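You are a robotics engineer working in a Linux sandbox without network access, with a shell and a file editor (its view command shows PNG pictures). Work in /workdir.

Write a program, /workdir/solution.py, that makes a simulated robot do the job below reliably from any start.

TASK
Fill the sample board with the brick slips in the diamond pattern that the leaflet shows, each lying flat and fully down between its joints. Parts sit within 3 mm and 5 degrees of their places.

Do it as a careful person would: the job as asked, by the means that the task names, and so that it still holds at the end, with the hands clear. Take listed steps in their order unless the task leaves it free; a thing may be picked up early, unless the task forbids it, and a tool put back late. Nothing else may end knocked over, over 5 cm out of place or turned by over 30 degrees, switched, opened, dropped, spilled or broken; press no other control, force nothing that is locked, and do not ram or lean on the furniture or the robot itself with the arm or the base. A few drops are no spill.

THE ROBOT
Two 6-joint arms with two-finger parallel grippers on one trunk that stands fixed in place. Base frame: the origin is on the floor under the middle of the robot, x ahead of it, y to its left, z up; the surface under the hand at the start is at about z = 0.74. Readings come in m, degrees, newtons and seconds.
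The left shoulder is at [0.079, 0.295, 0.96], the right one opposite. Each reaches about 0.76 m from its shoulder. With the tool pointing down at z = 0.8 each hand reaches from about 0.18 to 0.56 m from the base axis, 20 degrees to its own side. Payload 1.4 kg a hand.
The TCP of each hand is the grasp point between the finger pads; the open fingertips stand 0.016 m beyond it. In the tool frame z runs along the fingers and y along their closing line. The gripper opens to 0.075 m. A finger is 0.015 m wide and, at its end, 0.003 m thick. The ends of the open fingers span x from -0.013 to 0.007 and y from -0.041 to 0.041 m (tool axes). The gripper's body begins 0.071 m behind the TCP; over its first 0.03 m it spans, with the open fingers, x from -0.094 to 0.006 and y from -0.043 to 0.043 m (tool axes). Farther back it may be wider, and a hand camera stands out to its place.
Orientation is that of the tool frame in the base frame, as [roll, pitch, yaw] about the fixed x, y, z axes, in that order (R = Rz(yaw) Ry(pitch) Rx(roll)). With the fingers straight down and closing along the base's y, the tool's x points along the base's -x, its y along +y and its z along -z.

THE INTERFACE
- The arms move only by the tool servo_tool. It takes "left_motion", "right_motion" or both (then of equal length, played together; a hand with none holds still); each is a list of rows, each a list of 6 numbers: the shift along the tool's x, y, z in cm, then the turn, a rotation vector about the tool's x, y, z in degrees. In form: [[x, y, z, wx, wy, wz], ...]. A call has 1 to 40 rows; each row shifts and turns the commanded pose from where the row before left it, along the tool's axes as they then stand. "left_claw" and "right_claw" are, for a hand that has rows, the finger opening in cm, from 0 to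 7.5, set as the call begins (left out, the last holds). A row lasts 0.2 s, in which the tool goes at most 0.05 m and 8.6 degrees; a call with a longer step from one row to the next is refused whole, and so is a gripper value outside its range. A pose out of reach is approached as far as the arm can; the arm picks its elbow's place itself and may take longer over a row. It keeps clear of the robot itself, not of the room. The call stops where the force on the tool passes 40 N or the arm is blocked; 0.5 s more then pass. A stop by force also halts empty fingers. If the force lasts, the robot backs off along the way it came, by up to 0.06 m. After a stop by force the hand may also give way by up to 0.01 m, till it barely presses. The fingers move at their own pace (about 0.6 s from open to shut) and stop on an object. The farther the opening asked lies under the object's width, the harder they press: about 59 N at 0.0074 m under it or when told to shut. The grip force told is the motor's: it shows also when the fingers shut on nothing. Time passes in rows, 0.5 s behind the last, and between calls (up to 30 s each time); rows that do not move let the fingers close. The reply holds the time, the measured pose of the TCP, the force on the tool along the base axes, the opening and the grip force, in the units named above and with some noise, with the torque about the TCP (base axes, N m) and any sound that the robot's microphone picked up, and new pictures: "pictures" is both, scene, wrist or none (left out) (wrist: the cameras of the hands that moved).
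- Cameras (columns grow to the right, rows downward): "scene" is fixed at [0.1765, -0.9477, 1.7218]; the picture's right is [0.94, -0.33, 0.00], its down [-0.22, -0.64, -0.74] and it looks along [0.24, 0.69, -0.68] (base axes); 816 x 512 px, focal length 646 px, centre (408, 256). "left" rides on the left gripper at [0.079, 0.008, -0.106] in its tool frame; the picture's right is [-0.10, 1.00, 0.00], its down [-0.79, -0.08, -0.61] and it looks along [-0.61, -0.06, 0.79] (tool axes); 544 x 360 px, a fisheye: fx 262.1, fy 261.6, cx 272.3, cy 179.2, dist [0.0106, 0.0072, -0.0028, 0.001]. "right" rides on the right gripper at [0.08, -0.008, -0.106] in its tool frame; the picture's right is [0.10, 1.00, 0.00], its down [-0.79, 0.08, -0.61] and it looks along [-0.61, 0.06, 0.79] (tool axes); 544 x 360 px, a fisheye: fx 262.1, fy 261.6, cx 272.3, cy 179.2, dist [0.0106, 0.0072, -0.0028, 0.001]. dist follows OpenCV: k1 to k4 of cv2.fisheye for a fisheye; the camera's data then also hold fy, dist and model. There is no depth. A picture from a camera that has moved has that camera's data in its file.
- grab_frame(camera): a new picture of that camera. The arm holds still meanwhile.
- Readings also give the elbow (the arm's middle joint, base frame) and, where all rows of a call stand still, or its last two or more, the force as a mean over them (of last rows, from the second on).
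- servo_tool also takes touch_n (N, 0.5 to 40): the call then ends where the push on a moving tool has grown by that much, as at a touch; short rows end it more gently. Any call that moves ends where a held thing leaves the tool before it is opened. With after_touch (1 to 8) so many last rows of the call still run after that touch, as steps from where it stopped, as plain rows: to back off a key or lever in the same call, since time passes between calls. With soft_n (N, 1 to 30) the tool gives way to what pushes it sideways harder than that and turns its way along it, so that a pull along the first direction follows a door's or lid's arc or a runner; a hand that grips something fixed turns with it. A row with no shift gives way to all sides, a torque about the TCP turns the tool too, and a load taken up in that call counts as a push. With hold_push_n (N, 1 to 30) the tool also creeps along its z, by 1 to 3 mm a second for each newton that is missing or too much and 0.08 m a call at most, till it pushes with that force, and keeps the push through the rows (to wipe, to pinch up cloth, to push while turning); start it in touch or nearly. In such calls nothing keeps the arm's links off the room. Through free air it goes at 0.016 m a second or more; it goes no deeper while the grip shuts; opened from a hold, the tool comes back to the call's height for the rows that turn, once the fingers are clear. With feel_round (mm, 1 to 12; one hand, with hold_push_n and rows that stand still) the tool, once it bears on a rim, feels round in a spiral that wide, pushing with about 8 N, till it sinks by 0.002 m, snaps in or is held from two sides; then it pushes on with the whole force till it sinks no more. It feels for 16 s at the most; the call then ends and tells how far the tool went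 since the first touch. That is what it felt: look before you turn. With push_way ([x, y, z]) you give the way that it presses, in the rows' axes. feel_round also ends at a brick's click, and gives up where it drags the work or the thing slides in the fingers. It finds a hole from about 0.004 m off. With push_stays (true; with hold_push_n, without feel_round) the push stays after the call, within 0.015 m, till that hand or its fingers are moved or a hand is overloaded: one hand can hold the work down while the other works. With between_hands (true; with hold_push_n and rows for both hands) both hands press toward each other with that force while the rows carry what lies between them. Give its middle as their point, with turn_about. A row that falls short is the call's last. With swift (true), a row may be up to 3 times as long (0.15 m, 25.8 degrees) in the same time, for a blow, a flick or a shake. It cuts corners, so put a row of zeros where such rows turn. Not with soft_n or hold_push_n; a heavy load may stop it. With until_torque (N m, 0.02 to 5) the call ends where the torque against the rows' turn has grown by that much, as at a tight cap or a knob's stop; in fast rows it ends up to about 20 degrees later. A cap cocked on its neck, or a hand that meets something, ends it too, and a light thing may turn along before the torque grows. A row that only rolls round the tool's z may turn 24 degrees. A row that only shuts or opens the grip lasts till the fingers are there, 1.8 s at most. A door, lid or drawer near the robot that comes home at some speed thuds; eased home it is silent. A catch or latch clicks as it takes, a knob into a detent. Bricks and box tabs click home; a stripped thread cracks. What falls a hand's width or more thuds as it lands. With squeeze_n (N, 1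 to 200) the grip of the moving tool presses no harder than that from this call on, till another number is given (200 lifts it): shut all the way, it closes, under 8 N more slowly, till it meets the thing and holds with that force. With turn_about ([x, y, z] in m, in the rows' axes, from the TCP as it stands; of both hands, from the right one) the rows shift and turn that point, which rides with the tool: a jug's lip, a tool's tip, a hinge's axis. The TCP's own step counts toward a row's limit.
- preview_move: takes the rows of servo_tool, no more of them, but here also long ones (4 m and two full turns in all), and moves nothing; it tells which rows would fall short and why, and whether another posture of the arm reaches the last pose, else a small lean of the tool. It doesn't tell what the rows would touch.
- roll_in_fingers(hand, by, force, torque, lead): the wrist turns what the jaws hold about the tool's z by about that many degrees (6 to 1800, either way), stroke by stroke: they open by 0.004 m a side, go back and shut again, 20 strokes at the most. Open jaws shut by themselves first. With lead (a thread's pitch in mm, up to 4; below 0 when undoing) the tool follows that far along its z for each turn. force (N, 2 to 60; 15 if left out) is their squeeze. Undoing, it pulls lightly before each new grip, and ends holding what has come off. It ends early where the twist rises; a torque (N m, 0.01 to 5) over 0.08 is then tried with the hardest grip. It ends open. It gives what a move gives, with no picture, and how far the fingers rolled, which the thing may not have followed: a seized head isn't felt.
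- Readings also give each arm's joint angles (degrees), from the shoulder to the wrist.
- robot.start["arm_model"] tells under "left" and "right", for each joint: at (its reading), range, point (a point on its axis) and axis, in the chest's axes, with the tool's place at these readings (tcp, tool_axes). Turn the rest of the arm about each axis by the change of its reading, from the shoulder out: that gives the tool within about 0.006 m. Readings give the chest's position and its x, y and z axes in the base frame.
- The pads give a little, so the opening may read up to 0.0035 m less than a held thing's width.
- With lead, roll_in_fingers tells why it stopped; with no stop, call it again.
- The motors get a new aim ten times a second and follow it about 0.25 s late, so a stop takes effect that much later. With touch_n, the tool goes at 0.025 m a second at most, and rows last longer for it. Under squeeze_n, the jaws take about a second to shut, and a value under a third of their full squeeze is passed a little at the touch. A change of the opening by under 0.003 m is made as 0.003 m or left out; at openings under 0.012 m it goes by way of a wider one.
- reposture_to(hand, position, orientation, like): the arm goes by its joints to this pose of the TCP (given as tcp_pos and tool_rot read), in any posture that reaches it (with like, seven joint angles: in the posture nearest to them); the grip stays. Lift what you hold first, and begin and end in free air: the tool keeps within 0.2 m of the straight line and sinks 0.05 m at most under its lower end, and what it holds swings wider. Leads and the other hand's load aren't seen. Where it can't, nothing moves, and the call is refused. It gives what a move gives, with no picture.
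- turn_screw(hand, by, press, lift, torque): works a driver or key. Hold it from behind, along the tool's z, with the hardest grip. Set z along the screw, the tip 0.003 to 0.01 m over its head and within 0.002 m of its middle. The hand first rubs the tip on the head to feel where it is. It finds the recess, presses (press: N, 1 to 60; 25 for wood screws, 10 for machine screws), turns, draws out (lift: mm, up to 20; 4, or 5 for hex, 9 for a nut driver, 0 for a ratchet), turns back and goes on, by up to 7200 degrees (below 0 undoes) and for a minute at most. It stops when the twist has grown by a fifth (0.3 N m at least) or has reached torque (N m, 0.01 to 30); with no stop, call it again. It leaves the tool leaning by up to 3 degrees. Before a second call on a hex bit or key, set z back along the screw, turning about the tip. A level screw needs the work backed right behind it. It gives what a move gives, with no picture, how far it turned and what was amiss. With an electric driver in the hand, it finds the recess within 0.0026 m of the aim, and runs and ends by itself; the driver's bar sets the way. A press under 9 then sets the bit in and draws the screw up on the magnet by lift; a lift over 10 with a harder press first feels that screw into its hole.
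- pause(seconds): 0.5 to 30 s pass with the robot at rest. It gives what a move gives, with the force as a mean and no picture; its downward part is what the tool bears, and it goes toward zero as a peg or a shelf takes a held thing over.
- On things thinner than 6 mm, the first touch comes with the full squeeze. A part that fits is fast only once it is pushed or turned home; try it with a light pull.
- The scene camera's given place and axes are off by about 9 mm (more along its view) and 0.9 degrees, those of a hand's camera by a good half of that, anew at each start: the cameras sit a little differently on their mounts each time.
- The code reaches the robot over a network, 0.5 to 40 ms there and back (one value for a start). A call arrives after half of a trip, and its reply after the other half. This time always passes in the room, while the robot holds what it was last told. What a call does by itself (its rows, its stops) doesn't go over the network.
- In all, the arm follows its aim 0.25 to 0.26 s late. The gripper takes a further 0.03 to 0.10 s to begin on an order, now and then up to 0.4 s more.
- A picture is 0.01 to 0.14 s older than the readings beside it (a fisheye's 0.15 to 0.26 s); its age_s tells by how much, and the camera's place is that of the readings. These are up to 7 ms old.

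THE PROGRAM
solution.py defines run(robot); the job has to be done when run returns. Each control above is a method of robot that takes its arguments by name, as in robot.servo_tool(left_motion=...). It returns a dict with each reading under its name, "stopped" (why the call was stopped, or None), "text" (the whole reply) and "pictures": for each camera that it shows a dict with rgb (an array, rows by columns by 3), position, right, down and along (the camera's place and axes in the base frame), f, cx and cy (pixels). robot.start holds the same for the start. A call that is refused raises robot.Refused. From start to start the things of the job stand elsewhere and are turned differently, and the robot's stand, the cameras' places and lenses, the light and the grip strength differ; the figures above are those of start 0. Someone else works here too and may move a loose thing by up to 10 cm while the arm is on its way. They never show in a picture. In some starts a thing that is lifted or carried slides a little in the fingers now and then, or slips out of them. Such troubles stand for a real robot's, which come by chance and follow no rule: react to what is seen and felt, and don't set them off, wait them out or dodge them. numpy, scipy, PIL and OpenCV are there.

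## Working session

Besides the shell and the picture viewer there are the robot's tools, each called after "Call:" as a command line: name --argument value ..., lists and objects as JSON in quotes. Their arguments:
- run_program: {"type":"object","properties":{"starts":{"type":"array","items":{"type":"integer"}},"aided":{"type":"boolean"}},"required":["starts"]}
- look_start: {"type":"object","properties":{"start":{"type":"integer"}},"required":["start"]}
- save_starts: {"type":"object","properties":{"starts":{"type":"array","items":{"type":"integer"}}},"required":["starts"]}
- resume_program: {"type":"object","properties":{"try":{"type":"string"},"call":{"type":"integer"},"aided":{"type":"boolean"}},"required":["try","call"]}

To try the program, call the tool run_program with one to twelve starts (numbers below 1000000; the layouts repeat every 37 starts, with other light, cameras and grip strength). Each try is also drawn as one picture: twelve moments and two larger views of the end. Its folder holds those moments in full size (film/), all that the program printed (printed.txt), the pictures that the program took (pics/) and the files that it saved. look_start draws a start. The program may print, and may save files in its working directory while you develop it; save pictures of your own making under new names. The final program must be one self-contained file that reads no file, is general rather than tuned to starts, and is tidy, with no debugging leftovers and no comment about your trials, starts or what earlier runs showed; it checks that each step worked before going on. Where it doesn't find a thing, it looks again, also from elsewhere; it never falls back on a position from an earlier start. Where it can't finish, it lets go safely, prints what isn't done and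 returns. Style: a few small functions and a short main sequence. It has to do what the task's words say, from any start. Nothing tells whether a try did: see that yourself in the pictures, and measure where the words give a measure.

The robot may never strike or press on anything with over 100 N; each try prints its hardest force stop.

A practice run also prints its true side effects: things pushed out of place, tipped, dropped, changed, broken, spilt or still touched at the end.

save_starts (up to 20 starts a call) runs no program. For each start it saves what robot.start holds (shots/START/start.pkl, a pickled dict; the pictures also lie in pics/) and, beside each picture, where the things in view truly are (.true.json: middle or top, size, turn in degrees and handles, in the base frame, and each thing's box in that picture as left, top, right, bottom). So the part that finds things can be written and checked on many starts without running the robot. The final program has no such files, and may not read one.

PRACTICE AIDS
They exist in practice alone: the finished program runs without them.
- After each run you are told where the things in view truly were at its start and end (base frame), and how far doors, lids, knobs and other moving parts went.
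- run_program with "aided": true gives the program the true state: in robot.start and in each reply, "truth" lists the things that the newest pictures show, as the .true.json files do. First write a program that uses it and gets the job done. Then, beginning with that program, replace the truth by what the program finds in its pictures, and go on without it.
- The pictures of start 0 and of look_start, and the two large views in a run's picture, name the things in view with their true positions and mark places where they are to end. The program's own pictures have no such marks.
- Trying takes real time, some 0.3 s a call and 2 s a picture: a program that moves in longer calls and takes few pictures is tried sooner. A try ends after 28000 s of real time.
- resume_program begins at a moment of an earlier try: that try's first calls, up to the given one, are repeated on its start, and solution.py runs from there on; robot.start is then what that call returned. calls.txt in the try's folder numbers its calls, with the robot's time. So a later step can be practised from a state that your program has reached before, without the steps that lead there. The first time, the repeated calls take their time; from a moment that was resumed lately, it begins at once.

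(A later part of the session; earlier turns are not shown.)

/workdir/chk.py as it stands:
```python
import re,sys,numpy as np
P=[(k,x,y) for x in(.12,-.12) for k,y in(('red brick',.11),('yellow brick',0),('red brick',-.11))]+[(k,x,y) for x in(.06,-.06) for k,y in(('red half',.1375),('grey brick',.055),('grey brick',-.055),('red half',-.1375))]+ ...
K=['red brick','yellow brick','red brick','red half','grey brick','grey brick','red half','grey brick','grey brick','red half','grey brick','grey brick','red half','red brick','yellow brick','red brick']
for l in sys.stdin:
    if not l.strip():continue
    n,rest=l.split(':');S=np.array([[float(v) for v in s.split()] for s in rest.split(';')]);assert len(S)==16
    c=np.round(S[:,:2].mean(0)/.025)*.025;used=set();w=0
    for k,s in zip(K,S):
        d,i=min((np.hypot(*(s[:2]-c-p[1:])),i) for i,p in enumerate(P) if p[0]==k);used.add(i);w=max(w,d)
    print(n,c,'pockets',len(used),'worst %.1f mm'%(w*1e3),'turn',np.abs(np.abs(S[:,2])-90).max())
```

```bash
cd /workdir && python chk.py <<'E'
319: 0.205 0.16 -90;0.446 0.05 90;0.205 -0.06 90;0.385 -0.087 90;0.385 0.105 -90;0.326 0.16 -90;0.265 -0.087 90;0.325 -0.06 90;0.385 -0.004 90;0.265 0.188 90;0.265 0.105 89;0.265 -0.004 90;0.386 0.187 90;0.444 -0.06 -90;0.205 0.05 -90;0.446 0.16 90
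314: 0.254 -0.16 90;0.496 -0.051 90;0.496 -0.16 -90;0.435 -0.187 -90;0.376 0.059 -90;0.315 -0.105 90;0.435 0.088 90;0.375 -0.159 90;0.435 -0.106 90;0.315 -0.187 -91;0.436 0.005 -90;0.315 0.005 90;0.316 0.087 -90;0.495 0.059 -90;0.254 -0.049 -90;0.255 0.059 -90
317: 0.595 -0.16 90;0.354 -0.05 -90;0.355 -0.16 -90;0.415 0.088 -90;0.475 0.06 -90;0.536 0.005 -90;0.536 0.087 90;0.475 -0.16 90;0.535 -0.105 -90;0.535 -0.188 -90;0.415 0.005 89;0.415 -0.104 90;0.415 -0.188 90;0.596 0.06 -90;0.595 -0.05 -90;0.355 0.059 -90
334: 0.495 -0.161 -90;0.255 -0.05 -90;0.255 -0.159 90;0.316 -0.187 -90;0.435 0.005 -90;0.376 -0.16 -90;0.315 0.087 -90;0.375 0.06 90;0.435 -0.105 91;0.435 -0.187 -90;0.315 0.005 -90;0.316 -0.104 -90;0.434 0.088 -90;0.496 0.059 90;0.495 -0.05 -91;0.255 0.06 90
320: 0.444 -0.109 90;0.445 -0.001 -90;0.205 -0.109 90;0.384 -0.137 90;0.385 0.054 -90;0.325 -0.109 90;0.385 0.137 -90;0.325 0.11 90;0.385 -0.054 90;0.265 -0.137 -90;0.266 0.055 90;0.265 -0.055 -90;0.265 0.137 -90;0.446 0.109 -90;0.205 0.001 -90;0.204 0.11 90
321: 0.255 0.06 90;0.495 -0.05 90;0.494 -0.16 -90;0.435 -0.187 90;0.376 0.06 -90;0.315 -0.104 90;0.436 0.087 90;0.375 -0.16 -90;0.434 -0.105 90;0.314 -0.188 -90;0.435 0.005 -90;0.314 0.005 -90;0.315 0.087 -90;0.496 0.06 90;0.255 -0.05 -90;0.255 -0.161 90
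E
for d in runs/051_*; do echo $d; cat $d/printed.txt | head; done; ls runs/051_start319; head -30 runs/051_start319/calls.txt
```

```text
319 [0.325 0.05 ] pockets 16 worst 1.1 mm turn 1.0
314 [ 0.375 -0.05 ] pockets 16 worst 1.4 mm turn 1.0
317 [ 0.475 -0.05 ] pockets 16 worst 1.1 mm turn 1.0
334 [ 0.375 -0.05 ] pockets 16 worst 1.4 mm turn 1.0
320 [0.325 0.   ] pockets 16 worst 1.4 mm turn 0.0
321 [ 0.375 -0.05 ] pockets 16 worst 1.1 mm turn 0.0
runs/051_start314
runs/051_start317
runs/051_start319
runs/051_start320
runs/051_start321
runs/051_start334
calls.txt
film
film.png
pics
printed.txt
solution.py
1 1.5 s reposture_to
2 3.3 s reposture_to
3 9.0 s servo_tool
4 9.1 s grab_frame
5 9.2 s grab_frame
6 16.9 s servo_tool
7 16.9 s grab_frame
8 21.6 s servo_tool
9 21.7 s grab_frame
10 25.8 s servo_tool
11 25.8 s grab_frame
12 29.6 s servo_tool
13 29.7 s grab_frame
14 32.8 s servo_tool
15 32.8 s grab_frame
16 37.4 s servo_tool
17 43.1 s servo_tool
18 43.1 s grab_frame
19 43.2 s grab_frame
20 51.7 s servo_tool
21 51.7 s grab_frame
22 56.5 s servo_tool
23 56.5 s grab_frame
24 63.9 s servo_tool
25 63.9 s grab_frame
26 67.6 s servo_tool
27 67.6 s grab_frame
28 76.4 s servo_tool
29 76.4 s grab_frame
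30 85.2 s servo_tool
```

View /workdir/runs/051_start319/film.png

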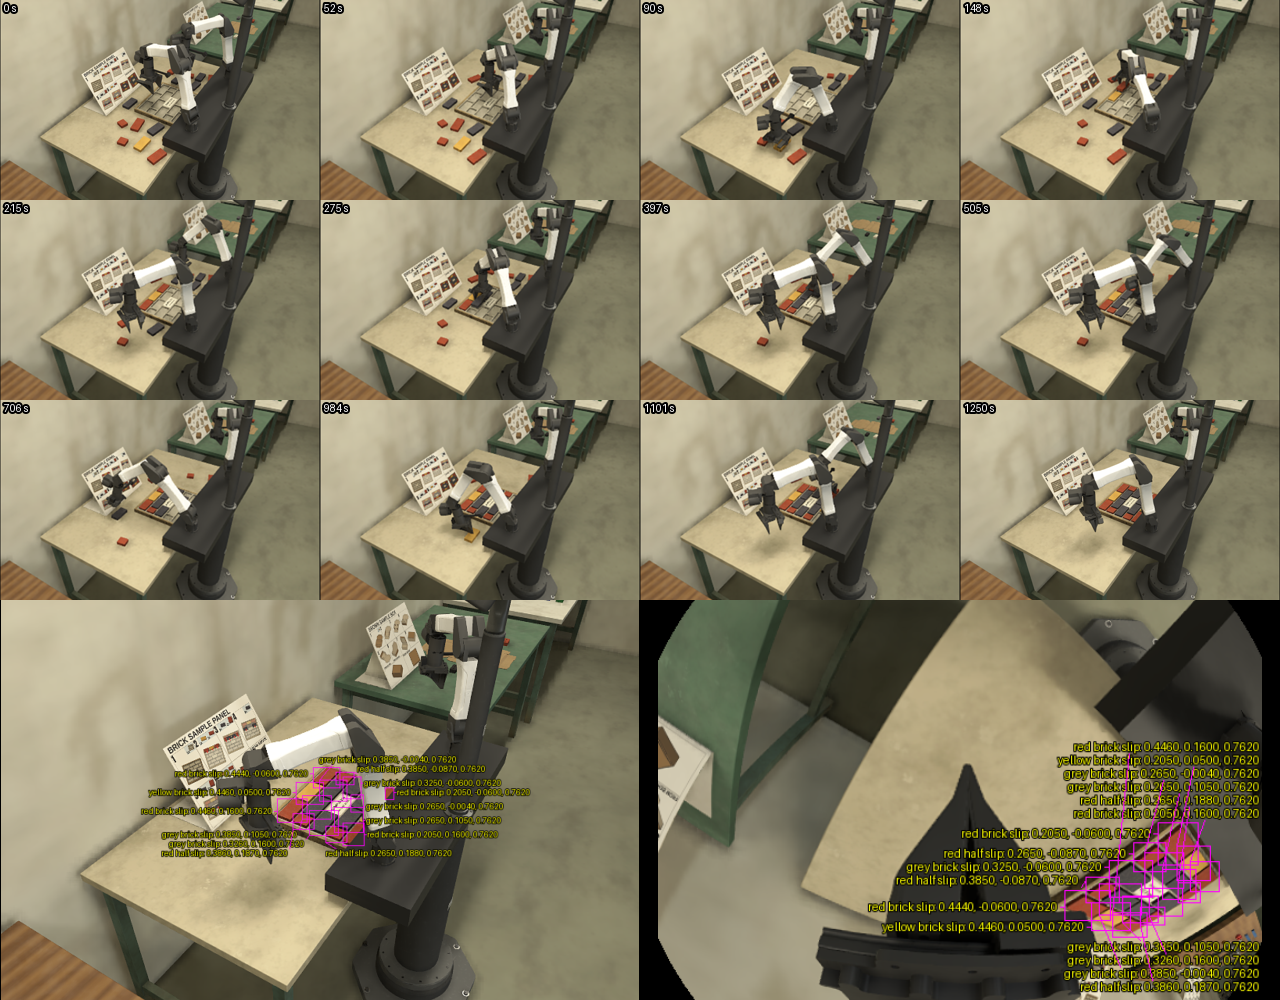

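Call:
run_program --starts '[370,372,373,375,376,378,379,381,382,384,385,387]'

```text
start 370: the program ran to its end; ended at 1209 s after 499 calls; force stops 0; side effects: none; picture: runs/052_start370/film.png
truly, at the start (base frame, m): red brick slip middle [0.615, -0.226, 0.75], turned -92.0 degrees; yellow brick slip middle [0.446, 0.476, 0.75], turned -101.0 degrees; red brick slip middle [0.332, -0.382, 0.75], turned -109.0 degrees; red half slip middle [0.604, -0.348, 0.75], turned -94.0 degrees; grey brick slip middle [0.448, 0.336, 0.75], turned -86.0 degrees; grey brick slip middle [0.431, -0.213, 0.75], turned -82.0 degrees; red half slip middle [0.593, 0.447, 0.75], turned -74.0 degrees; grey brick slip middle [0.446, -0.386, 0.75], turned -97.0 degrees; grey brick slip middle [0.515, -0.233, 0.75], turned 84.0 degrees; red half slip middle [0.532, -0.331, 0.75], turned -95.0 degrees; grey brick slip middle [0.649, 0.324, 0.75], turned -95.0 degrees; grey brick slip middle [0.316, -0.223, 0.75], turned -92.0 degrees; red half slip middle [0.522, 0.452, 0.75], turned -92.0 degrees; red brick slip middle [0.557, 0.312, 0.75], turned -92.0 degrees; yellow brick slip middle [0.32, 0.299, 0.75], turned -94.0 degrees; red brick slip middle [0.326, 0.438, 0.75], turned -82.0 degrees
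truly, at the end (base frame, m): red brick slip middle [0.356, 0.161, 0.762], turned -90.0 degrees; yellow brick slip middle [0.595, 0.05, 0.762], turned -90.0 degrees; red brick slip middle [0.595, -0.059, 0.762], turned -90.0 degrees; red half slip middle [0.416, -0.087, 0.762], turned -90.0 degrees; grey brick slip middle [0.416, -0.004, 0.762], turned -90.0 degrees; grey brick slip middle [0.475, -0.06, 0.762], turned 90.0 degrees; red half slip middle [0.415, 0.188, 0.762], turned -90.0 degrees; grey brick slip middle [0.535, 0.106, 0.762], turned 90.0 degrees; grey brick slip middle [0.536, -0.005, 0.762], turned 90.0 degrees; red half slip middle [0.536, -0.087, 0.762], turned -90.0 degrees; grey brick slip middle [0.415, 0.105, 0.762], turned 89.0 degrees; grey brick slip middle [0.475, 0.16, 0.762], turned -90.0 degrees; red half slip middle [0.535, 0.188, 0.762], turned -89.0 degrees; red brick slip middle [0.356, -0.061, 0.762], turned -90.0 degrees; yellow brick slip middle [0.354, 0.049, 0.762], turned -90.0 degrees; red brick slip middle [0.595, 0.16, 0.762], turned 90.0 degrees

start 372: the program ran to its end; ended at 771 s after 423 calls; force stops 0; side effects: none; picture: runs/052_start372/film.png
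truly, at the start (base frame, m): red brick slip middle [0.501, -0.218, 0.75], turned -81.0 degrees; yellow brick slip middle [0.33, 0.445, 0.75], turned -99.0 degrees; red brick slip middle [0.228, -0.347, 0.75], turned -118.0 degrees; red half slip middle [0.575, -0.341, 0.75], turned -72.0 degrees; grey brick slip middle [0.332, 0.322, 0.75], turned -93.0 degrees; grey brick slip middle [0.34, -0.215, 0.75], turned 97.0 degrees; red half slip middle [0.513, 0.448, 0.75], turned 120.0 degrees; grey brick slip middle [0.321, -0.381, 0.75], turned -98.0 degrees; grey brick slip middle [0.422, -0.225, 0.75], turned -93.0 degrees; red half slip middle [0.453, -0.335, 0.75], turned -75.0 degrees; grey brick slip middle [0.508, 0.302, 0.75], turned -94.0 degrees; grey brick slip middle [0.235, -0.22, 0.75], turned -72.0 degrees; red half slip middle [0.413, 0.426, 0.75], turned -73.0 degrees; red brick slip middle [0.416, 0.324, 0.75], turned -94.0 degrees; yellow brick slip middle [0.222, 0.323, 0.75], turned -99.0 degrees; red brick slip middle [0.233, 0.467, 0.75], turned -99.0 degrees
truly, at the end (base frame, m): red brick slip middle [0.495, -0.059, 0.762], turned 90.0 degrees; yellow brick slip middle [0.494, 0.05, 0.762], turned 90.0 degrees; red brick slip middle [0.254, 0.16, 0.762], turned -90.0 degrees; red half slip middle [0.434, -0.087, 0.762], turned -90.0 degrees; grey brick slip middle [0.376, 0.159, 0.762], turned -90.0 degrees; grey brick slip middle [0.375, -0.059, 0.762], turned -90.0 degrees; red half slip middle [0.436, 0.188, 0.762], turned 90.0 degrees; grey brick slip middle [0.315, -0.004, 0.762], turned 90.0 degrees; grey brick slip middle [0.434, -0.004, 0.762], turned 90.0 degrees; red half slip middle [0.315, -0.087, 0.762], turned 90.0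 degrees; grey brick slip middle [0.435, 0.105, 0.762], turned -91.0 degrees; grey brick slip middle [0.314, 0.106, 0.762], turned 90.0 degrees; red half slip middle [0.315, 0.187, 0.762], turned -90.0 degrees; red brick slip middle [0.496, 0.16, 0.762], turned -90.0 degrees; yellow brick slip middle [0.255, 0.05, 0.762], turned 90.0 degrees; red brick slip middle [0.255, -0.06, 0.762], turned 90.0 degrees

start 373: the program ran to its end; ended at 876 s after 452 calls; force stops 0; side effects: none; picture: runs/052_start373/film.png
truly, at the start (base frame, m): red brick slip middle [0.556, -0.209, 0.75], turned -97.0 degrees; yellow brick slip middle [0.342, 0.458, 0.75], turned -75.0 degrees; red brick slip middle [0.252, -0.367, 0.75], turned -74.0 degrees; red half slip middle [0.557, -0.355, 0.75], turned -7.0 degrees; grey brick slip middle [0.337, 0.326, 0.75], turned -88.0 degrees; grey brick slip middle [0.335, -0.2, 0.75], turned -90.0 degrees; red half slip middle [0.585, 0.427, 0.75], turned -60.0 degrees; grey brick slip middle [0.353, -0.37, 0.75], turned -87.0 degrees; grey brick slip middle [0.427, -0.23, 0.75], turned -93.0 degrees; red half slip middle [0.431, -0.365, 0.75], turned -94.0 degrees; grey brick slip middle [0.577, 0.304, 0.75], turned 111.0 degrees; grey brick slip middle [0.222, -0.215, 0.75], turned -73.0 degrees; red half slip middle [0.481, 0.432, 0.75], turned -100.0 degrees; red brick slip middle [0.453, 0.329, 0.75], turned -86.0 degrees; yellow brick slip middle [0.238, 0.32, 0.75], turned -62.0 degrees; red brick slip middle [0.216, 0.446, 0.75], turned -91.0 degrees
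truly, at the end (base frame, m): red brick slip middle [0.255, -0.059, 0.762], turned 90.0 degrees; yellow brick slip middle [0.495, 0.05, 0.762], turned -90.0 degrees; red brick slip middle [0.495, -0.059, 0.762], turned 90.0 degrees; red half slip middle [0.435, -0.088, 0.762], turned 90.0 degrees; grey brick slip middle [0.434, 0.104, 0.762], turned -90.0 degrees; grey brick slip middle [0.374, 0.16, 0.762], turned -90.0 degrees; red half slip middle [0.315, 0.187, 0.762], turned 90.0 degrees; grey brick slip middle [0.375, -0.059, 0.762], turned 90.0 degrees; grey brick slip middle [0.435, -0.004, 0.762], turned 90.0 degrees; red half slip middle [0.314, -0.087, 0.762], turned 90.0 degrees; grey brick slip middle [0.315, 0.105, 0.762], turned -90.0 degrees; grey brick slip middle [0.315, -0.005, 0.762], turned 90.0 degrees; red half slip middle [0.435, 0.187, 0.762], turned 90.0 degrees; red brick slip middle [0.494, 0.16, 0.762], turned -90.0 degrees; yellow brick slip middle [0.254, 0.05, 0.762], turned -90.0 degrees; red brick slip middle [0.254, 0.159, 0.762], turned 90.0 degrees

start 375: the program ran to its end; ended at 1037 s after 509 calls; force stops 0; side effects: none; picture: runs/052_start375/film.png
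truly, at the start (base frame, m): red brick slip middle [0.536, -0.329, 0.75], turned 133.0 degrees; yellow brick slip middle [0.33, 0.37, 0.75], turned -95.0 degrees; red brick slip middle [0.236, -0.489, 0.75], turned -120.0 degrees; red half slip middle [0.534, -0.441, 0.75], turned -87.0 degrees; grey brick slip middle [0.335, 0.211, 0.75], turned -95.0 degrees; grey brick slip middle [0.338, -0.309, 0.75], turned -103.0 degrees; red half slip middle [0.533, 0.307, 0.75], turned -121.0 degrees; grey brick slip middle [0.338, -0.481, 0.75], turned -101.0 degrees; grey brick slip middle [0.434, -0.311, 0.75], turned -80.0 degrees; red half slip middle [0.436, -0.431, 0.75], turned -118.0 degrees; grey brick slip middle [0.498, 0.202, 0.75], turned -100.0 degrees; grey brick slip middle [0.216, -0.308, 0.75], turned -89.0 degrees; red half slip middle [0.409, 0.309, 0.75], turned -75.0 degrees; red brick slip middle [0.412, 0.209, 0.75], turned -96.0 degrees; yellow brick slip middle [0.229, 0.209, 0.75], turned -90.0 degrees; red brick slip middle [0.222, 0.353, 0.75], turned -98.0 degrees
truly, at the end (base frame, m): red brick slip middle [0.495, -0.16, 0.762], turned 90.0 degrees; yellow brick slip middle [0.494, -0.05, 0.762], turned 90.0 degrees; red brick slip middle [0.255, -0.159, 0.762], turned 90.0 degrees; red half slip middle [0.435, -0.188, 0.762], turned 90.0 degrees; grey brick slip middle [0.315, -0.105, 0.762], turned -90.0 degrees; grey brick slip middle [0.375, -0.16, 0.762], turned -90.0 degrees; red half slip middle [0.434, 0.087, 0.762], turned 90.0 degrees; grey brick slip middle [0.435, -0.104, 0.762], turned 90.0 degrees; grey brick slip middle [0.375, 0.06, 0.762], turned 90.0 degrees; red half slip middle [0.315, -0.187, 0.762], turned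 -90.0 degrees; grey brick slip middle [0.434, 0.005, 0.762], turned -90.0 degrees; grey brick slip middle [0.315, 0.005, 0.762], turned 89.0 degrees; red half slip middle [0.314, 0.087, 0.762], turned -90.0 degrees; red brick slip middle [0.494, 0.059, 0.762], turned -90.0 degrees; yellow brick slip middle [0.256, -0.05, 0.762], turned 90.0 degrees; red brick slip middle [0.254, 0.059, 0.762], turned -90.0 degrees

start 376: the program ran to its end; ended at 893 s after 446 calls; force stops 0; side effects: none; picture: runs/052_start376/film.png
truly, at the start (base frame, m): red brick slip middle [0.522, -0.254, 0.75], turned -68.0 degrees; yellow brick slip middle [0.338, 0.436, 0.75], turned -100.0 degrees; red brick slip middle [0.252, -0.424, 0.75], turned -86.0 degrees; red half slip middle [0.604, -0.372, 0.75], turned -68.0 degrees; grey brick slip middle [0.345, 0.303, 0.75], turned -80.0 degrees; grey brick slip middle [0.337, -0.254, 0.75], turned -94.0 degrees; red half slip middle [0.505, 0.341, 0.75], turned -85.0 degrees; grey brick slip middle [0.344, -0.375, 0.75], turned -83.0 degrees; grey brick slip middle [0.428, -0.277, 0.75], turned -84.0 degrees; red half slip middle [0.509, -0.401, 0.75], turned -99.0 degrees; grey brick slip middle [0.589, 0.222, 0.75], turned -88.0 degrees; grey brick slip middle [0.241, -0.28, 0.75], turned -104.0 degrees; red half slip middle [0.441, 0.413, 0.75], turned -108.0 degrees; red brick slip middle [0.433, 0.266, 0.75], turned -89.0 degrees; yellow brick slip middle [0.228, 0.264, 0.75], turned -99.0 degrees; red brick slip middle [0.244, 0.402, 0.75], turned -108.0 degrees
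truly, at the end (base frame, m): red brick slip middle [0.496, -0.109, 0.762], turned 90.0 degrees; yellow brick slip middle [0.495, 0.0, 0.762], turned 90.0 degrees; red brick slip middle [0.255, -0.109, 0.762], turned 90.0 degrees; red half slip middle [0.314, 0.138, 0.762], turned 90.0 degrees; grey brick slip middle [0.435, 0.055, 0.762], turned -90.0 degrees; grey brick slip middle [0.374, 0.109, 0.762], turned -90.0 degrees; red half slip middle [0.434, 0.137, 0.762], turned -90.0 degrees; grey brick slip middle [0.375, -0.109, 0.762], turned 90.0 degrees; grey brick slip middle [0.436, -0.054, 0.762], turned 90.0 degrees; red half slip middle [0.435, -0.137, 0.762], turned 90.0 degrees; grey brick slip middle [0.315, 0.054, 0.762], turned 90.0 degrees; grey brick slip middle [0.314, -0.055, 0.762], turned -90.0 degrees; red half slip middle [0.315, -0.137, 0.762], turned 90.0 degrees; red brick slip middle [0.496, 0.11, 0.762], turned -90.0 degrees; yellow brick slip middle [0.255, 0.0, 0.762], turned 90.0 degrees; red brick slip middle [0.254, 0.109, 0.762], turned 90.0 degrees

start 378: the program ran to its end; ended at 788 s after 426 calls; force stops 0; side effects: none; picture: runs/052_start378/film.png
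truly, at the start (base frame, m): red brick slip middle [0.494, -0.362, 0.75], turned -92.0 degrees; yellow brick slip middle [0.352, 0.298, 0.75], turned -88.0 degrees; red brick slip middle [0.26, -0.541, 0.75], turned -85.0 degrees; red half slip middle [0.459, -0.532, 0.75], turned 4.0 degrees; grey brick slip middle [0.342, 0.182, 0.75], turned -90.0 degrees; grey brick slip middle [0.329, -0.355, 0.75], turned -97.0 degrees; red half slip middle [0.584, 0.255, 0.75], turned 19.0 degrees; grey brick slip middle [0.338, -0.498, 0.75], turned -91.0 degrees; grey brick slip middle [0.421, -0.365, 0.75], turned -88.0 degrees; red half slip middle [0.428, -0.457, 0.75], turned -90.0 degrees; grey brick slip middle [0.504, 0.159, 0.75], turned -88.0 degrees; grey brick slip middle [0.217, -0.374, 0.75], turned -100.0 degrees; red half slip middle [0.499, 0.299, 0.75], turned -65.0 degrees; red brick slip middle [0.433, 0.148, 0.75], turned -94.0 degrees; yellow brick slip middle [0.248, 0.159, 0.75], turned -99.0 degrees; red brick slip middle [0.229, 0.333, 0.75], turned -117.0 degrees
truly, at the end (base frame, m): red brick slip middle [0.495, -0.21, 0.762], turned -90.0 degrees; yellow brick slip middle [0.254, -0.1, 0.762], turned -90.0 degrees; red brick slip middle [0.255, -0.21, 0.762], turned -90.0 degrees; red half slip middle [0.436, -0.237, 0.762], turned -90.0 degrees; grey brick slip middle [0.375, 0.01, 0.762], turned -90.0 degrees; grey brick slip middle [0.315, -0.155, 0.762], turned 90.0 degrees; red half slip middle [0.315, 0.038, 0.762], turned -90.0 degrees; grey brick slip middle [0.375, -0.21, 0.762], turned -90.0 degrees; grey brick slip middle [0.436, -0.155, 0.762], turned -90.0 degrees; red half slip middle [0.315, -0.237, 0.762], turned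 -90.0 degrees; grey brick slip middle [0.435, -0.045, 0.762], turned -90.0 degrees; grey brick slip middle [0.315, -0.045, 0.762], turned -90.0 degrees; red half slip middle [0.435, 0.037, 0.762], turned -90.0 degrees; red brick slip middle [0.496, 0.009, 0.762], turned -90.0 degrees; yellow brick slip middle [0.496, -0.099, 0.762], turned -90.0 degrees; red brick slip middle [0.256, 0.009, 0.762], turned 90.0 degrees

start 379: the program ran to its end; ended at 1202 s after 543 calls; force stops 0; side effects: none; picture: runs/052_start379/film.png
truly, at the start (base frame, m): red brick slip middle [0.649, -0.266, 0.75], turned 115.0 degrees; yellow brick slip middle [0.447, 0.43, 0.75], turned -88.0 degrees; red brick slip middle [0.325, -0.432, 0.75], turned -73.0 degrees; red half slip middle [0.603, -0.426, 0.75], turned -87.0 degrees; grey brick slip middle [0.433, 0.293, 0.75], turned -83.0 degrees; grey brick slip middle [0.438, -0.267, 0.75], turned -73.0 degrees; red half slip middle [0.604, 0.419, 0.75], turned -64.0 degrees; grey brick slip middle [0.423, -0.425, 0.75], turned -75.0 degrees; grey brick slip middle [0.544, -0.28, 0.75], turned -79.0 degrees; red half slip middle [0.53, -0.411, 0.75], turned -83.0 degrees; grey brick slip middle [0.607, 0.272, 0.75], turned -107.0 degrees; grey brick slip middle [0.332, -0.274, 0.75], turned -110.0 degrees; red half slip middle [0.527, 0.371, 0.75], turned -88.0 degrees; red brick slip middle [0.517, 0.257, 0.75], turned -89.0 degrees; yellow brick slip middle [0.314, 0.254, 0.75], turned -85.0 degrees; red brick slip middle [0.342, 0.436, 0.75], turned -84.0 degrees
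truly, at the end (base frame, m): red brick slip middle [0.355, 0.11, 0.762], turned -90.0 degrees; yellow brick slip middle [0.596, -0.001, 0.762], turned 90.0 degrees; red brick slip middle [0.595, -0.11, 0.762], turned -90.0 degrees; red half slip middle [0.415, -0.137, 0.762], turned -90.0 degrees; grey brick slip middle [0.535, 0.055, 0.762], turned 90.0 degrees; grey brick slip middle [0.476, -0.109, 0.762], turned -90.0 degrees; red half slip middle [0.414, 0.137, 0.762], turned -90.0 degrees; grey brick slip middle [0.415, -0.054, 0.762], turned 90.0 degrees; grey brick slip middle [0.536, -0.055, 0.762], turned -90.0 degrees; red half slip middle [0.536, -0.138, 0.762], turned 90.0 degrees; grey brick slip middle [0.476, 0.109, 0.762], turned -90.0 degrees; grey brick slip middle [0.415, 0.055, 0.762], turned -90.0 degrees; red half slip middle [0.536, 0.137, 0.762], turned 90.0 degrees; red brick slip middle [0.596, 0.11, 0.762], turned 90.0 degrees; yellow brick slip middle [0.355, 0.001, 0.762], turned -90.0 degrees; red brick slip middle [0.354, -0.11, 0.762], turned 90.0 degrees

start 381: the program ran to its end; ended at 842 s after 417 calls; force stops 0; side effects: none; picture: runs/052_start381/film.png
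truly, at the start (base frame, m): red brick slip middle [0.575, -0.353, 0.75], turned -106.0 degrees; yellow brick slip middle [0.393, 0.297, 0.75], turned -76.0 degrees; red brick slip middle [0.298, -0.519, 0.75], turned -76.0 degrees; red half slip middle [0.639, -0.468, 0.75], turned -101.0 degrees; grey brick slip middle [0.395, 0.16, 0.75], turned -91.0 degrees; grey brick slip middle [0.385, -0.369, 0.75], turned -89.0 degrees; red half slip middle [0.679, 0.264, 0.75], turned -96.0 degrees; grey brick slip middle [0.39, -0.547, 0.75], turned -95.0 degrees; grey brick slip middle [0.472, -0.353, 0.75], turned -86.0 degrees; red half slip middle [0.507, -0.475, 0.75], turned -63.0 degrees; grey brick slip middle [0.564, 0.141, 0.75], turned 8.0 degrees; grey brick slip middle [0.275, -0.355, 0.75], turned -99.0 degrees; red half slip middle [0.573, 0.264, 0.75], turned -102.0 degrees; red brick slip middle [0.471, 0.181, 0.75], turned -90.0 degrees; yellow brick slip middle [0.312, 0.166, 0.75], turned -86.0 degrees; red brick slip middle [0.285, 0.295, 0.75], turned -113.0 degrees
truly, at the end (base frame, m): red brick slip middle [0.546, -0.21, 0.762], turned -90.0 degrees; yellow brick slip middle [0.305, -0.101, 0.762], turned -90.0 degrees; red brick slip middle [0.306, -0.21, 0.762], turned -90.0 degrees; red half slip middle [0.366, -0.237, 0.762], turned -90.0 degrees; grey brick slip middle [0.424, 0.009, 0.762], turned -90.0 degrees; grey brick slip middle [0.425, -0.21, 0.762], turned -90.0 degrees; red half slip middle [0.366, 0.037, 0.762], turned -90.0 degrees; grey brick slip middle [0.485, -0.045, 0.762], turned 90.0 degrees; grey brick slip middle [0.485, -0.155, 0.762], turned -90.0 degrees; red half slip middle [0.485, -0.237, 0.762], turned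 -90.0 degrees; grey brick slip middle [0.366, -0.045, 0.762], turned -90.0 degrees; grey brick slip middle [0.366, -0.154, 0.762], turned 90.0 degrees; red half slip middle [0.484, 0.037, 0.762], turned 90.0 degrees; red brick slip middle [0.545, 0.01, 0.762], turned -90.0 degrees; yellow brick slip middle [0.545, -0.101, 0.762], turned -90.0 degrees; red brick slip middle [0.305, 0.009, 0.762], turned -90.0 degrees

start 382: the program ran to its end; ended at 907 s after 445 calls; force stops 0; side effects: none; picture: runs/052_start382/film.png
truly, at the start (base frame, m): red brick slip middle [0.582, -0.15, 0.75], turned 142.0 degrees; yellow brick slip middle [0.399, 0.544, 0.75], turned -86.0 degrees; red brick slip middle [0.304, -0.314, 0.75], turned -94.0 degrees; red half slip middle [0.605, -0.3, 0.75], turned -125.0 degrees; grey brick slip middle [0.393, 0.382, 0.75], turned -86.0 degrees; grey brick slip middle [0.396, -0.177, 0.75], turned -87.0 degrees; red half slip middle [0.612, 0.475, 0.75], turned 175.0 degrees; grey brick slip middle [0.385, -0.305, 0.75], turned -87.0 degrees; grey brick slip middle [0.482, -0.174, 0.75], turned -88.0 degrees; red half slip middle [0.478, -0.313, 0.75], turned -118.0 degrees; grey brick slip middle [0.639, 0.346, 0.75], turned -87.0 degrees; grey brick slip middle [0.27, -0.19, 0.75], turned -102.0 degrees; red half slip middle [0.531, 0.51, 0.75], turned -115.0 degrees; red brick slip middle [0.511, 0.36, 0.75], turned -99.0 degrees; yellow brick slip middle [0.308, 0.378, 0.75], turned -102.0 degrees; red brick slip middle [0.297, 0.534, 0.75], turned -102.0 degrees
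truly, at the end (base frame, m): red brick slip middle [0.546, -0.01, 0.762], turned -90.0 degrees; yellow brick slip middle [0.305, 0.1, 0.762], turned 90.0 degrees; red brick slip middle [0.305, -0.009, 0.762], turned 90.0 degrees; red half slip middle [0.365, -0.037, 0.762], turned -90.0 degrees; grey brick slip middle [0.485, 0.045, 0.762], turned -89.0 degrees; grey brick slip middle [0.424, 0.21, 0.762], turned -90.0 degrees; red half slip middle [0.364, 0.238, 0.762], turned 90.0 degrees; grey brick slip middle [0.365, 0.045, 0.762], turned 91.0 degrees; grey brick slip middle [0.425, -0.009, 0.762], turned 90.0 degrees; red half slip middle [0.486, -0.037, 0.762], turned -90.0 degrees; grey brick slip middle [0.365, 0.155, 0.762], turned -90.0 degrees; grey brick slip middle [0.486, 0.155, 0.762], turned -90.0 degrees; red half slip middle [0.485, 0.238, 0.762], turned 90.0 degrees; red brick slip middle [0.545, 0.21, 0.762], turned -90.0 degrees; yellow brick slip middle [0.546, 0.101, 0.762], turned 90.0 degrees; red brick slip middle [0.304, 0.21, 0.762], turned 90.0 degrees

start 384: the program ran to its end; ended at 1074 s after 500 calls; force stops 0; side effects: none; picture: runs/052_start384/film.png
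truly, at the start (base frame, m): red brick slip middle [0.625, -0.1, 0.75], turned -108.0 degrees; yellow brick slip middle [0.343, 0.496, 0.75], turned -87.0 degrees; red brick slip middle [0.251, -0.323, 0.75], turned -105.0 degrees; red half slip middle [0.635, -0.204, 0.75], turned -129.0 degrees; grey brick slip middle [0.341, 0.348, 0.75], turned -90.0 degrees; grey brick slip middle [0.341, -0.172, 0.75], turned -91.0 degrees; red half slip middle [0.516, 0.493, 0.75], turned -79.0 degrees; grey brick slip middle [0.339, -0.292, 0.75], turned -81.0 degrees; grey brick slip middle [0.456, -0.153, 0.75], turned -87.0 degrees; red half slip middle [0.428, -0.267, 0.75], turned -102.0 degrees; grey brick slip middle [0.522, 0.373, 0.75], turned -99.0 degrees; grey brick slip middle [0.228, -0.163, 0.75], turned -108.0 degrees; red half slip middle [0.437, 0.518, 0.75], turned -91.0 degrees; red brick slip middle [0.42, 0.354, 0.75], turned -92.0 degrees; yellow brick slip middle [0.245, 0.354, 0.75], turned -103.0 degrees; red brick slip middle [0.264, 0.53, 0.75], turned -76.0 degrees
truly, at the end (base frame, m): red brick slip middle [0.256, 0.21, 0.762], turned -90.0 degrees; yellow brick slip middle [0.496, 0.1, 0.762], turned 90.0 degrees; red brick slip middle [0.496, 0.21, 0.762], turned -90.0 degrees; red half slip middle [0.314, 0.237, 0.762], turned -90.0 degrees; grey brick slip middle [0.435, 0.155, 0.762], turned -90.0 degrees; grey brick slip middle [0.375, 0.211, 0.762], turned -90.0 degrees; red half slip middle [0.435, 0.238, 0.762], turned -89.0 degrees; grey brick slip middle [0.316, 0.046, 0.762], turned 90.0 degrees; grey brick slip middle [0.375, -0.009, 0.762], turned 90.0 degrees; red half slip middle [0.435, -0.037, 0.762], turned 90.0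 degrees; grey brick slip middle [0.435, 0.045, 0.762], turned -90.0 degrees; grey brick slip middle [0.316, 0.155, 0.762], turned -90.0 degrees; red half slip middle [0.316, -0.038, 0.762], turned 90.0 degrees; red brick slip middle [0.256, -0.011, 0.762], turned -90.0 degrees; yellow brick slip middle [0.255, 0.1, 0.762], turned 90.0 degrees; red brick slip middle [0.496, -0.01, 0.762], turned 90.0 degrees

start 385: the program ran to its end; ended at 1255 s after 502 calls; force stops 0; side effects: none; picture: runs/052_start385/film.png
truly, at the start (base frame, m): red brick slip middle [0.651, -0.266, 0.75], turned -87.0 degrees; yellow brick slip middle [0.434, 0.431, 0.75], turned -93.0 degrees; red brick slip middle [0.33, -0.435, 0.75], turned -89.0 degrees; red half slip middle [0.662, -0.391, 0.75], turned -76.0 degrees; grey brick slip middle [0.445, 0.301, 0.75], turned -83.0 degrees; grey brick slip middle [0.439, -0.253, 0.75], turned -86.0 degrees; red half slip middle [0.625, 0.366, 0.75], turned -59.0 degrees; grey brick slip middle [0.405, -0.386, 0.75], turned -91.0 degrees; grey brick slip middle [0.565, -0.268, 0.75], turned -95.0 degrees; red half slip middle [0.502, -0.398, 0.75], turned -78.0 degrees; grey brick slip middle [0.675, 0.253, 0.75], turned -77.0 degrees; grey brick slip middle [0.348, -0.255, 0.75], turned -81.0 degrees; red half slip middle [0.55, 0.42, 0.75], turned -83.0 degrees; red brick slip middle [0.584, 0.25, 0.75], turned -98.0 degrees; yellow brick slip middle [0.349, 0.255, 0.75], turned -78.0 degrees; red brick slip middle [0.325, 0.417, 0.75], turned -94.0 degrees
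truly, at the end (base frame, m): red brick slip middle [0.355, 0.111, 0.762], turned 90.0 degrees; yellow brick slip middle [0.595, -0.001, 0.762], turned 90.0 degrees; red brick slip middle [0.596, -0.109, 0.762], turned -90.0 degrees; red half slip middle [0.416, -0.137, 0.762], turned -90.0 degrees; grey brick slip middle [0.536, 0.056, 0.762], turned 90.0 degrees; grey brick slip middle [0.476, -0.109, 0.762], turned 90.0 degrees; red half slip middle [0.415, 0.137, 0.762], turned -90.0 degrees; grey brick slip middle [0.476, 0.11, 0.762], turned 90.0 degrees; grey brick slip middle [0.536, -0.056, 0.762], turned -90.0 degrees; red half slip middle [0.536, -0.138, 0.762], turned -90.0 degrees; grey brick slip middle [0.415, 0.054, 0.762], turned 90.0 degrees; grey brick slip middle [0.416, -0.055, 0.762], turned 90.0 degrees; red half slip middle [0.535, 0.137, 0.762], turned 90.0 degrees; red brick slip middle [0.355, -0.111, 0.762], turned -90.0 degrees; yellow brick slip middle [0.355, -0.001, 0.762], turned -90.0 degrees; red brick slip middle [0.596, 0.11, 0.762], turned -90.0 degrees

start 387: the program ran to its end; ended at 885 s after 457 calls; force stops 0; side effects: none; picture: runs/052_start387/film.png
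truly, at the start (base frame, m): red brick slip middle [0.563, -0.201, 0.75], turned -90.0 degrees; yellow brick slip middle [0.384, 0.448, 0.75], turned -81.0 degrees; red brick slip middle [0.313, -0.385, 0.75], turned -88.0 degrees; red half slip middle [0.576, -0.33, 0.75], turned -69.0 degrees; grey brick slip middle [0.397, 0.321, 0.75], turned -95.0 degrees; grey brick slip middle [0.387, -0.227, 0.75], turned -90.0 degrees; red half slip middle [0.677, 0.418, 0.75], turned -60.0 degrees; grey brick slip middle [0.403, -0.369, 0.75], turned -92.0 degrees; grey brick slip middle [0.462, -0.22, 0.75], turned -82.0 degrees; red half slip middle [0.49, -0.354, 0.75], turned -86.0 degrees; grey brick slip middle [0.568, 0.326, 0.75], turned -95.0 degrees; grey brick slip middle [0.286, -0.228, 0.75], turned -93.0 degrees; red half slip middle [0.53, 0.443, 0.75], turned -96.0 degrees; red brick slip middle [0.478, 0.313, 0.75], turned -89.0 degrees; yellow brick slip middle [0.308, 0.307, 0.75], turned -91.0 degrees; red brick slip middle [0.287, 0.448, 0.75], turned -83.0 degrees
truly, at the end (base frame, m): red brick slip middle [0.546, -0.06, 0.762], turned -90.0 degrees; yellow brick slip middle [0.546, 0.05, 0.762], turned 90.0 degrees; red brick slip middle [0.304, -0.059, 0.762], turned 90.0 degrees; red half slip middle [0.485, -0.088, 0.762], turned 90.0 degrees; grey brick slip middle [0.426, 0.161, 0.762], turned -90.0 degrees; grey brick slip middle [0.365, -0.004, 0.762], turned 90.0 degrees; red half slip middle [0.366, 0.187, 0.762], turned -90.0 degrees; grey brick slip middle [0.426, -0.06, 0.762], turned 90.0 degrees; grey brick slip middle [0.484, -0.005, 0.762], turned 90.0 degrees; red half slip middle [0.364, -0.087, 0.762], turned 90.0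 degrees; grey brick slip middle [0.486, 0.105, 0.762], turned -90.0 degrees; grey brick slip middle [0.365, 0.105, 0.762], turned -90.0 degrees; red half slip middle [0.486, 0.188, 0.762], turned -90.0 degrees; red brick slip middle [0.546, 0.16, 0.762], turned 90.0 degrees; yellow brick slip middle [0.305, 0.05, 0.762], turned -90.0 degrees; red brick slip middle [0.306, 0.159, 0.762], turned -90.0 degrees
```

```bash
cd /workdir && python chk.py <<'E'
370: 0.356 0.161 -90;0.595 0.05 -90;0.595 -0.059 -90;0.416 -0.087 -90;0.416 -0.004 -90;0.475 -0.06 90;0.415 0.188 -90;0.535 0.106 90;0.536 -0.005 90;0.536 -0.087 -90;0.415 0.105 89;0.475 0.16 -90;0.535 0.188 -89;0.356 -0.061 -90;0.354 0.049 -90;0.595 0.16 90
372: 0.495 -0.059 90;0.494 0.05 90;0.254 0.16 -90;0.434 -0.087 -90;0.376 0.159 -90;0.375 -0.059 -90;0.436 0.188 90;0.315 -0.004 90;0.434 -0.004 90;0.315 -0.087 90;0.435 0.105 -91;0.314 0.106 90;0.315 0.187 -90;0.496 0.16 -90;0.255 0.05 90;0.255 -0.06 90
373: 0.255 -0.059 90;0.495 0.05 -90;0.495 -0.059 90;0.435 -0.088 90;0.434 0.104 -90;0.374 0.16 -90;0.315 0.187 90;0.375 -0.059 90;0.435 -0.004 90;0.314 -0.087 90;0.315 0.105 -90;0.315 -0.005 90;0.435 0.187 90;0.494 0.16 -90;0.254 0.05 -90;0.254 0.159 90
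375: 0.495 -0.16 90;0.494 -0.05 90;0.255 -0.159 90;0.435 -0.188 90;0.315 -0.105 -90;0.375 -0.16 -90;0.434 0.087 90;0.435 -0.104 90;0.375 0.06 90;0.315 -0.187 -90;0.434 0.005 -90;0.315 0.005 89;0.314 0.087 -90;0.494 0.059 -90;0.256 -0.05 90;0.254 0.059 -90
376: 0.496 -0.109 90;0.495 0 90;0.255 -0.109 90;0.314 0.138 90;0.435 0.055 -90;0.374 0.109 -90;0.434 0.137 -90;0.375 -0.109 90;0.436 -0.054 90;0.435 -0.137 90;0.315 0.054 90;0.314 -0.055 -90;0.315 -0.137 90;0.496 0.11 -90;0.255 0 90;0.254 0.109 90
378: 0.495 -0.21 -90;0.254 -0.1 -90;0.255 -0.21 -90;0.436 -0.237 -90;0.375 0.01 -90;0.315 -0.155 90;0.315 0.038 -90;0.375 -0.21 -90;0.436 -0.155 -90;0.315 -0.237 -90;0.435 -0.045 -90;0.315 -0.045 -90;0.435 0.037 -90;0.496 0.009 -90;0.496 -0.099 -90;0.256 0.009 90
379: 0.355 0.11 -90;0.596 -0.001 90;0.595 -0.11 -90;0.415 -0.137 -90;0.535 0.055 90;0.476 -0.109 -90;0.414 0.137 -90;0.415 -0.054 90;0.536 -0.055 -90;0.536 -0.138 90;0.476 0.109 -90;0.415 0.055 -90;0.536 0.137 90;0.596 0.11 90;0.355 0.001 -90;0.354 -0.11 90
381: 0.546 -0.21 -90;0.305 -0.101 -90;0.306 -0.21 -90;0.366 -0.237 -90;0.424 0.009 -90;0.425 -0.21 -90;0.366 0.037 -90;0.485 -0.045 90;0.485 -0.155 -90;0.485 -0.237 -90;0.366 -0.045 -90;0.366 -0.154 90;0.484 0.037 90;0.545 0.01 -90;0.545 -0.101 -90;0.305 0.009 -90
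382: 0.546 -0.01 -90;0.305 0.1 90;0.305 -0.009 90;0.365 -0.037 -90;0.485 0.045 -89;0.424 0.21 -90;0.364 0.238 90;0.365 0.045 91;0.425 -0.009 90;0.486 -0.037 -90;0.365 0.155 -90;0.486 0.155 -90;0.485 0.238 90;0.545 0.21 -90;0.546 0.101 90;0.304 0.21 90
384: 0.256 0.21 -90;0.496 0.1 90;0.496 0.21 -90;0.314 0.237 -90;0.435 0.155 -90;0.375 0.211 -90;0.435 0.238 -89;0.316 0.046 90;0.375 -0.009 90;0.435 -0.037 90;0.435 0.045 -90;0.316 0.155 -90;0.316 -0.038 90;0.256 -0.011 -90;0.255 0.1 90;0.496 -0.01 90
385: 0.355 0.111 90;0.595 -0.001 90;0.596 -0.109 -90;0.416 -0.137 -90;0.536 0.056 90;0.476 -0.109 90;0.415 0.137 -90;0.476 0.11 90;0.536 -0.056 -90;0.536 -0.138 -90;0.415 0.054 90;0.416 -0.055 90;0.535 0.137 90;0.355 -0.111 -90;0.355 -0.001 -90;0.596 0.11 -90
387: 0.546 -0.06 -90;0.546 0.05 90;0.304 -0.059 90;0.485 -0.088 90;0.426 0.161 -90;0.365 -0.004 90;0.366 0.187 -90;0.426 -0.06 90;0.484 -0.005 90;0.364 -0.087 90;0.486 0.105 -90;0.365 0.105 -90;0.486 0.188 -90;0.546 0.16 90;0.305 0.05 -90;0.306 0.159 -90
E
wc -c runs/052_*/printed.txt
```

```text
370 [0.475 0.05 ] pockets 16 worst 1.4 mm turn 1.0
372 [0.375 0.05 ] pockets 16 worst 1.4 mm turn 1.0
373 [0.375 0.05 ] pockets 16 worst 1.4 mm turn 0.0
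375 [ 0.375 -0.05 ] pockets 16 worst 1.4 mm turn 1.0
376 [0.375 0.   ] pockets 16 worst 1.4 mm turn 0.0
378 [ 0.375 -0.1  ] pockets 16 worst 1.4 mm turn 0.0
379 [0.475 0.   ] pockets 16 worst 1.4 mm turn 0.0
381 [ 0.425 -0.1  ] pockets 16 worst 1.4 mm turn 0.0
382 [0.425 0.1  ] pockets 16 worst 1.4 mm turn 1.0
384 [0.375 0.1  ] pockets 16 worst 1.4 mm turn 1.0
385 [ 0.475 -0.   ] pockets 16 worst 1.4 mm turn 0.0
387 [0.425 0.05 ] pockets 16 worst 1.4 mm turn 0.0
0 runs/052_start370/printed.txt
0 runs/052_start372/printed.txt
0 runs/052_start373/printed.txt
0 runs/052_start375/printed.txt
0 runs/052_start376/printed.txt
0 runs/052_start378/printed.txt
0 runs/052_start379/printed.txt
0 runs/052_start381/printed.txt
0 runs/052_start382/printed.txt
0 runs/052_start384/printed.txt
0 runs/052_start385/printed.txt
0 runs/052_start387/printed.txt
0 total
```

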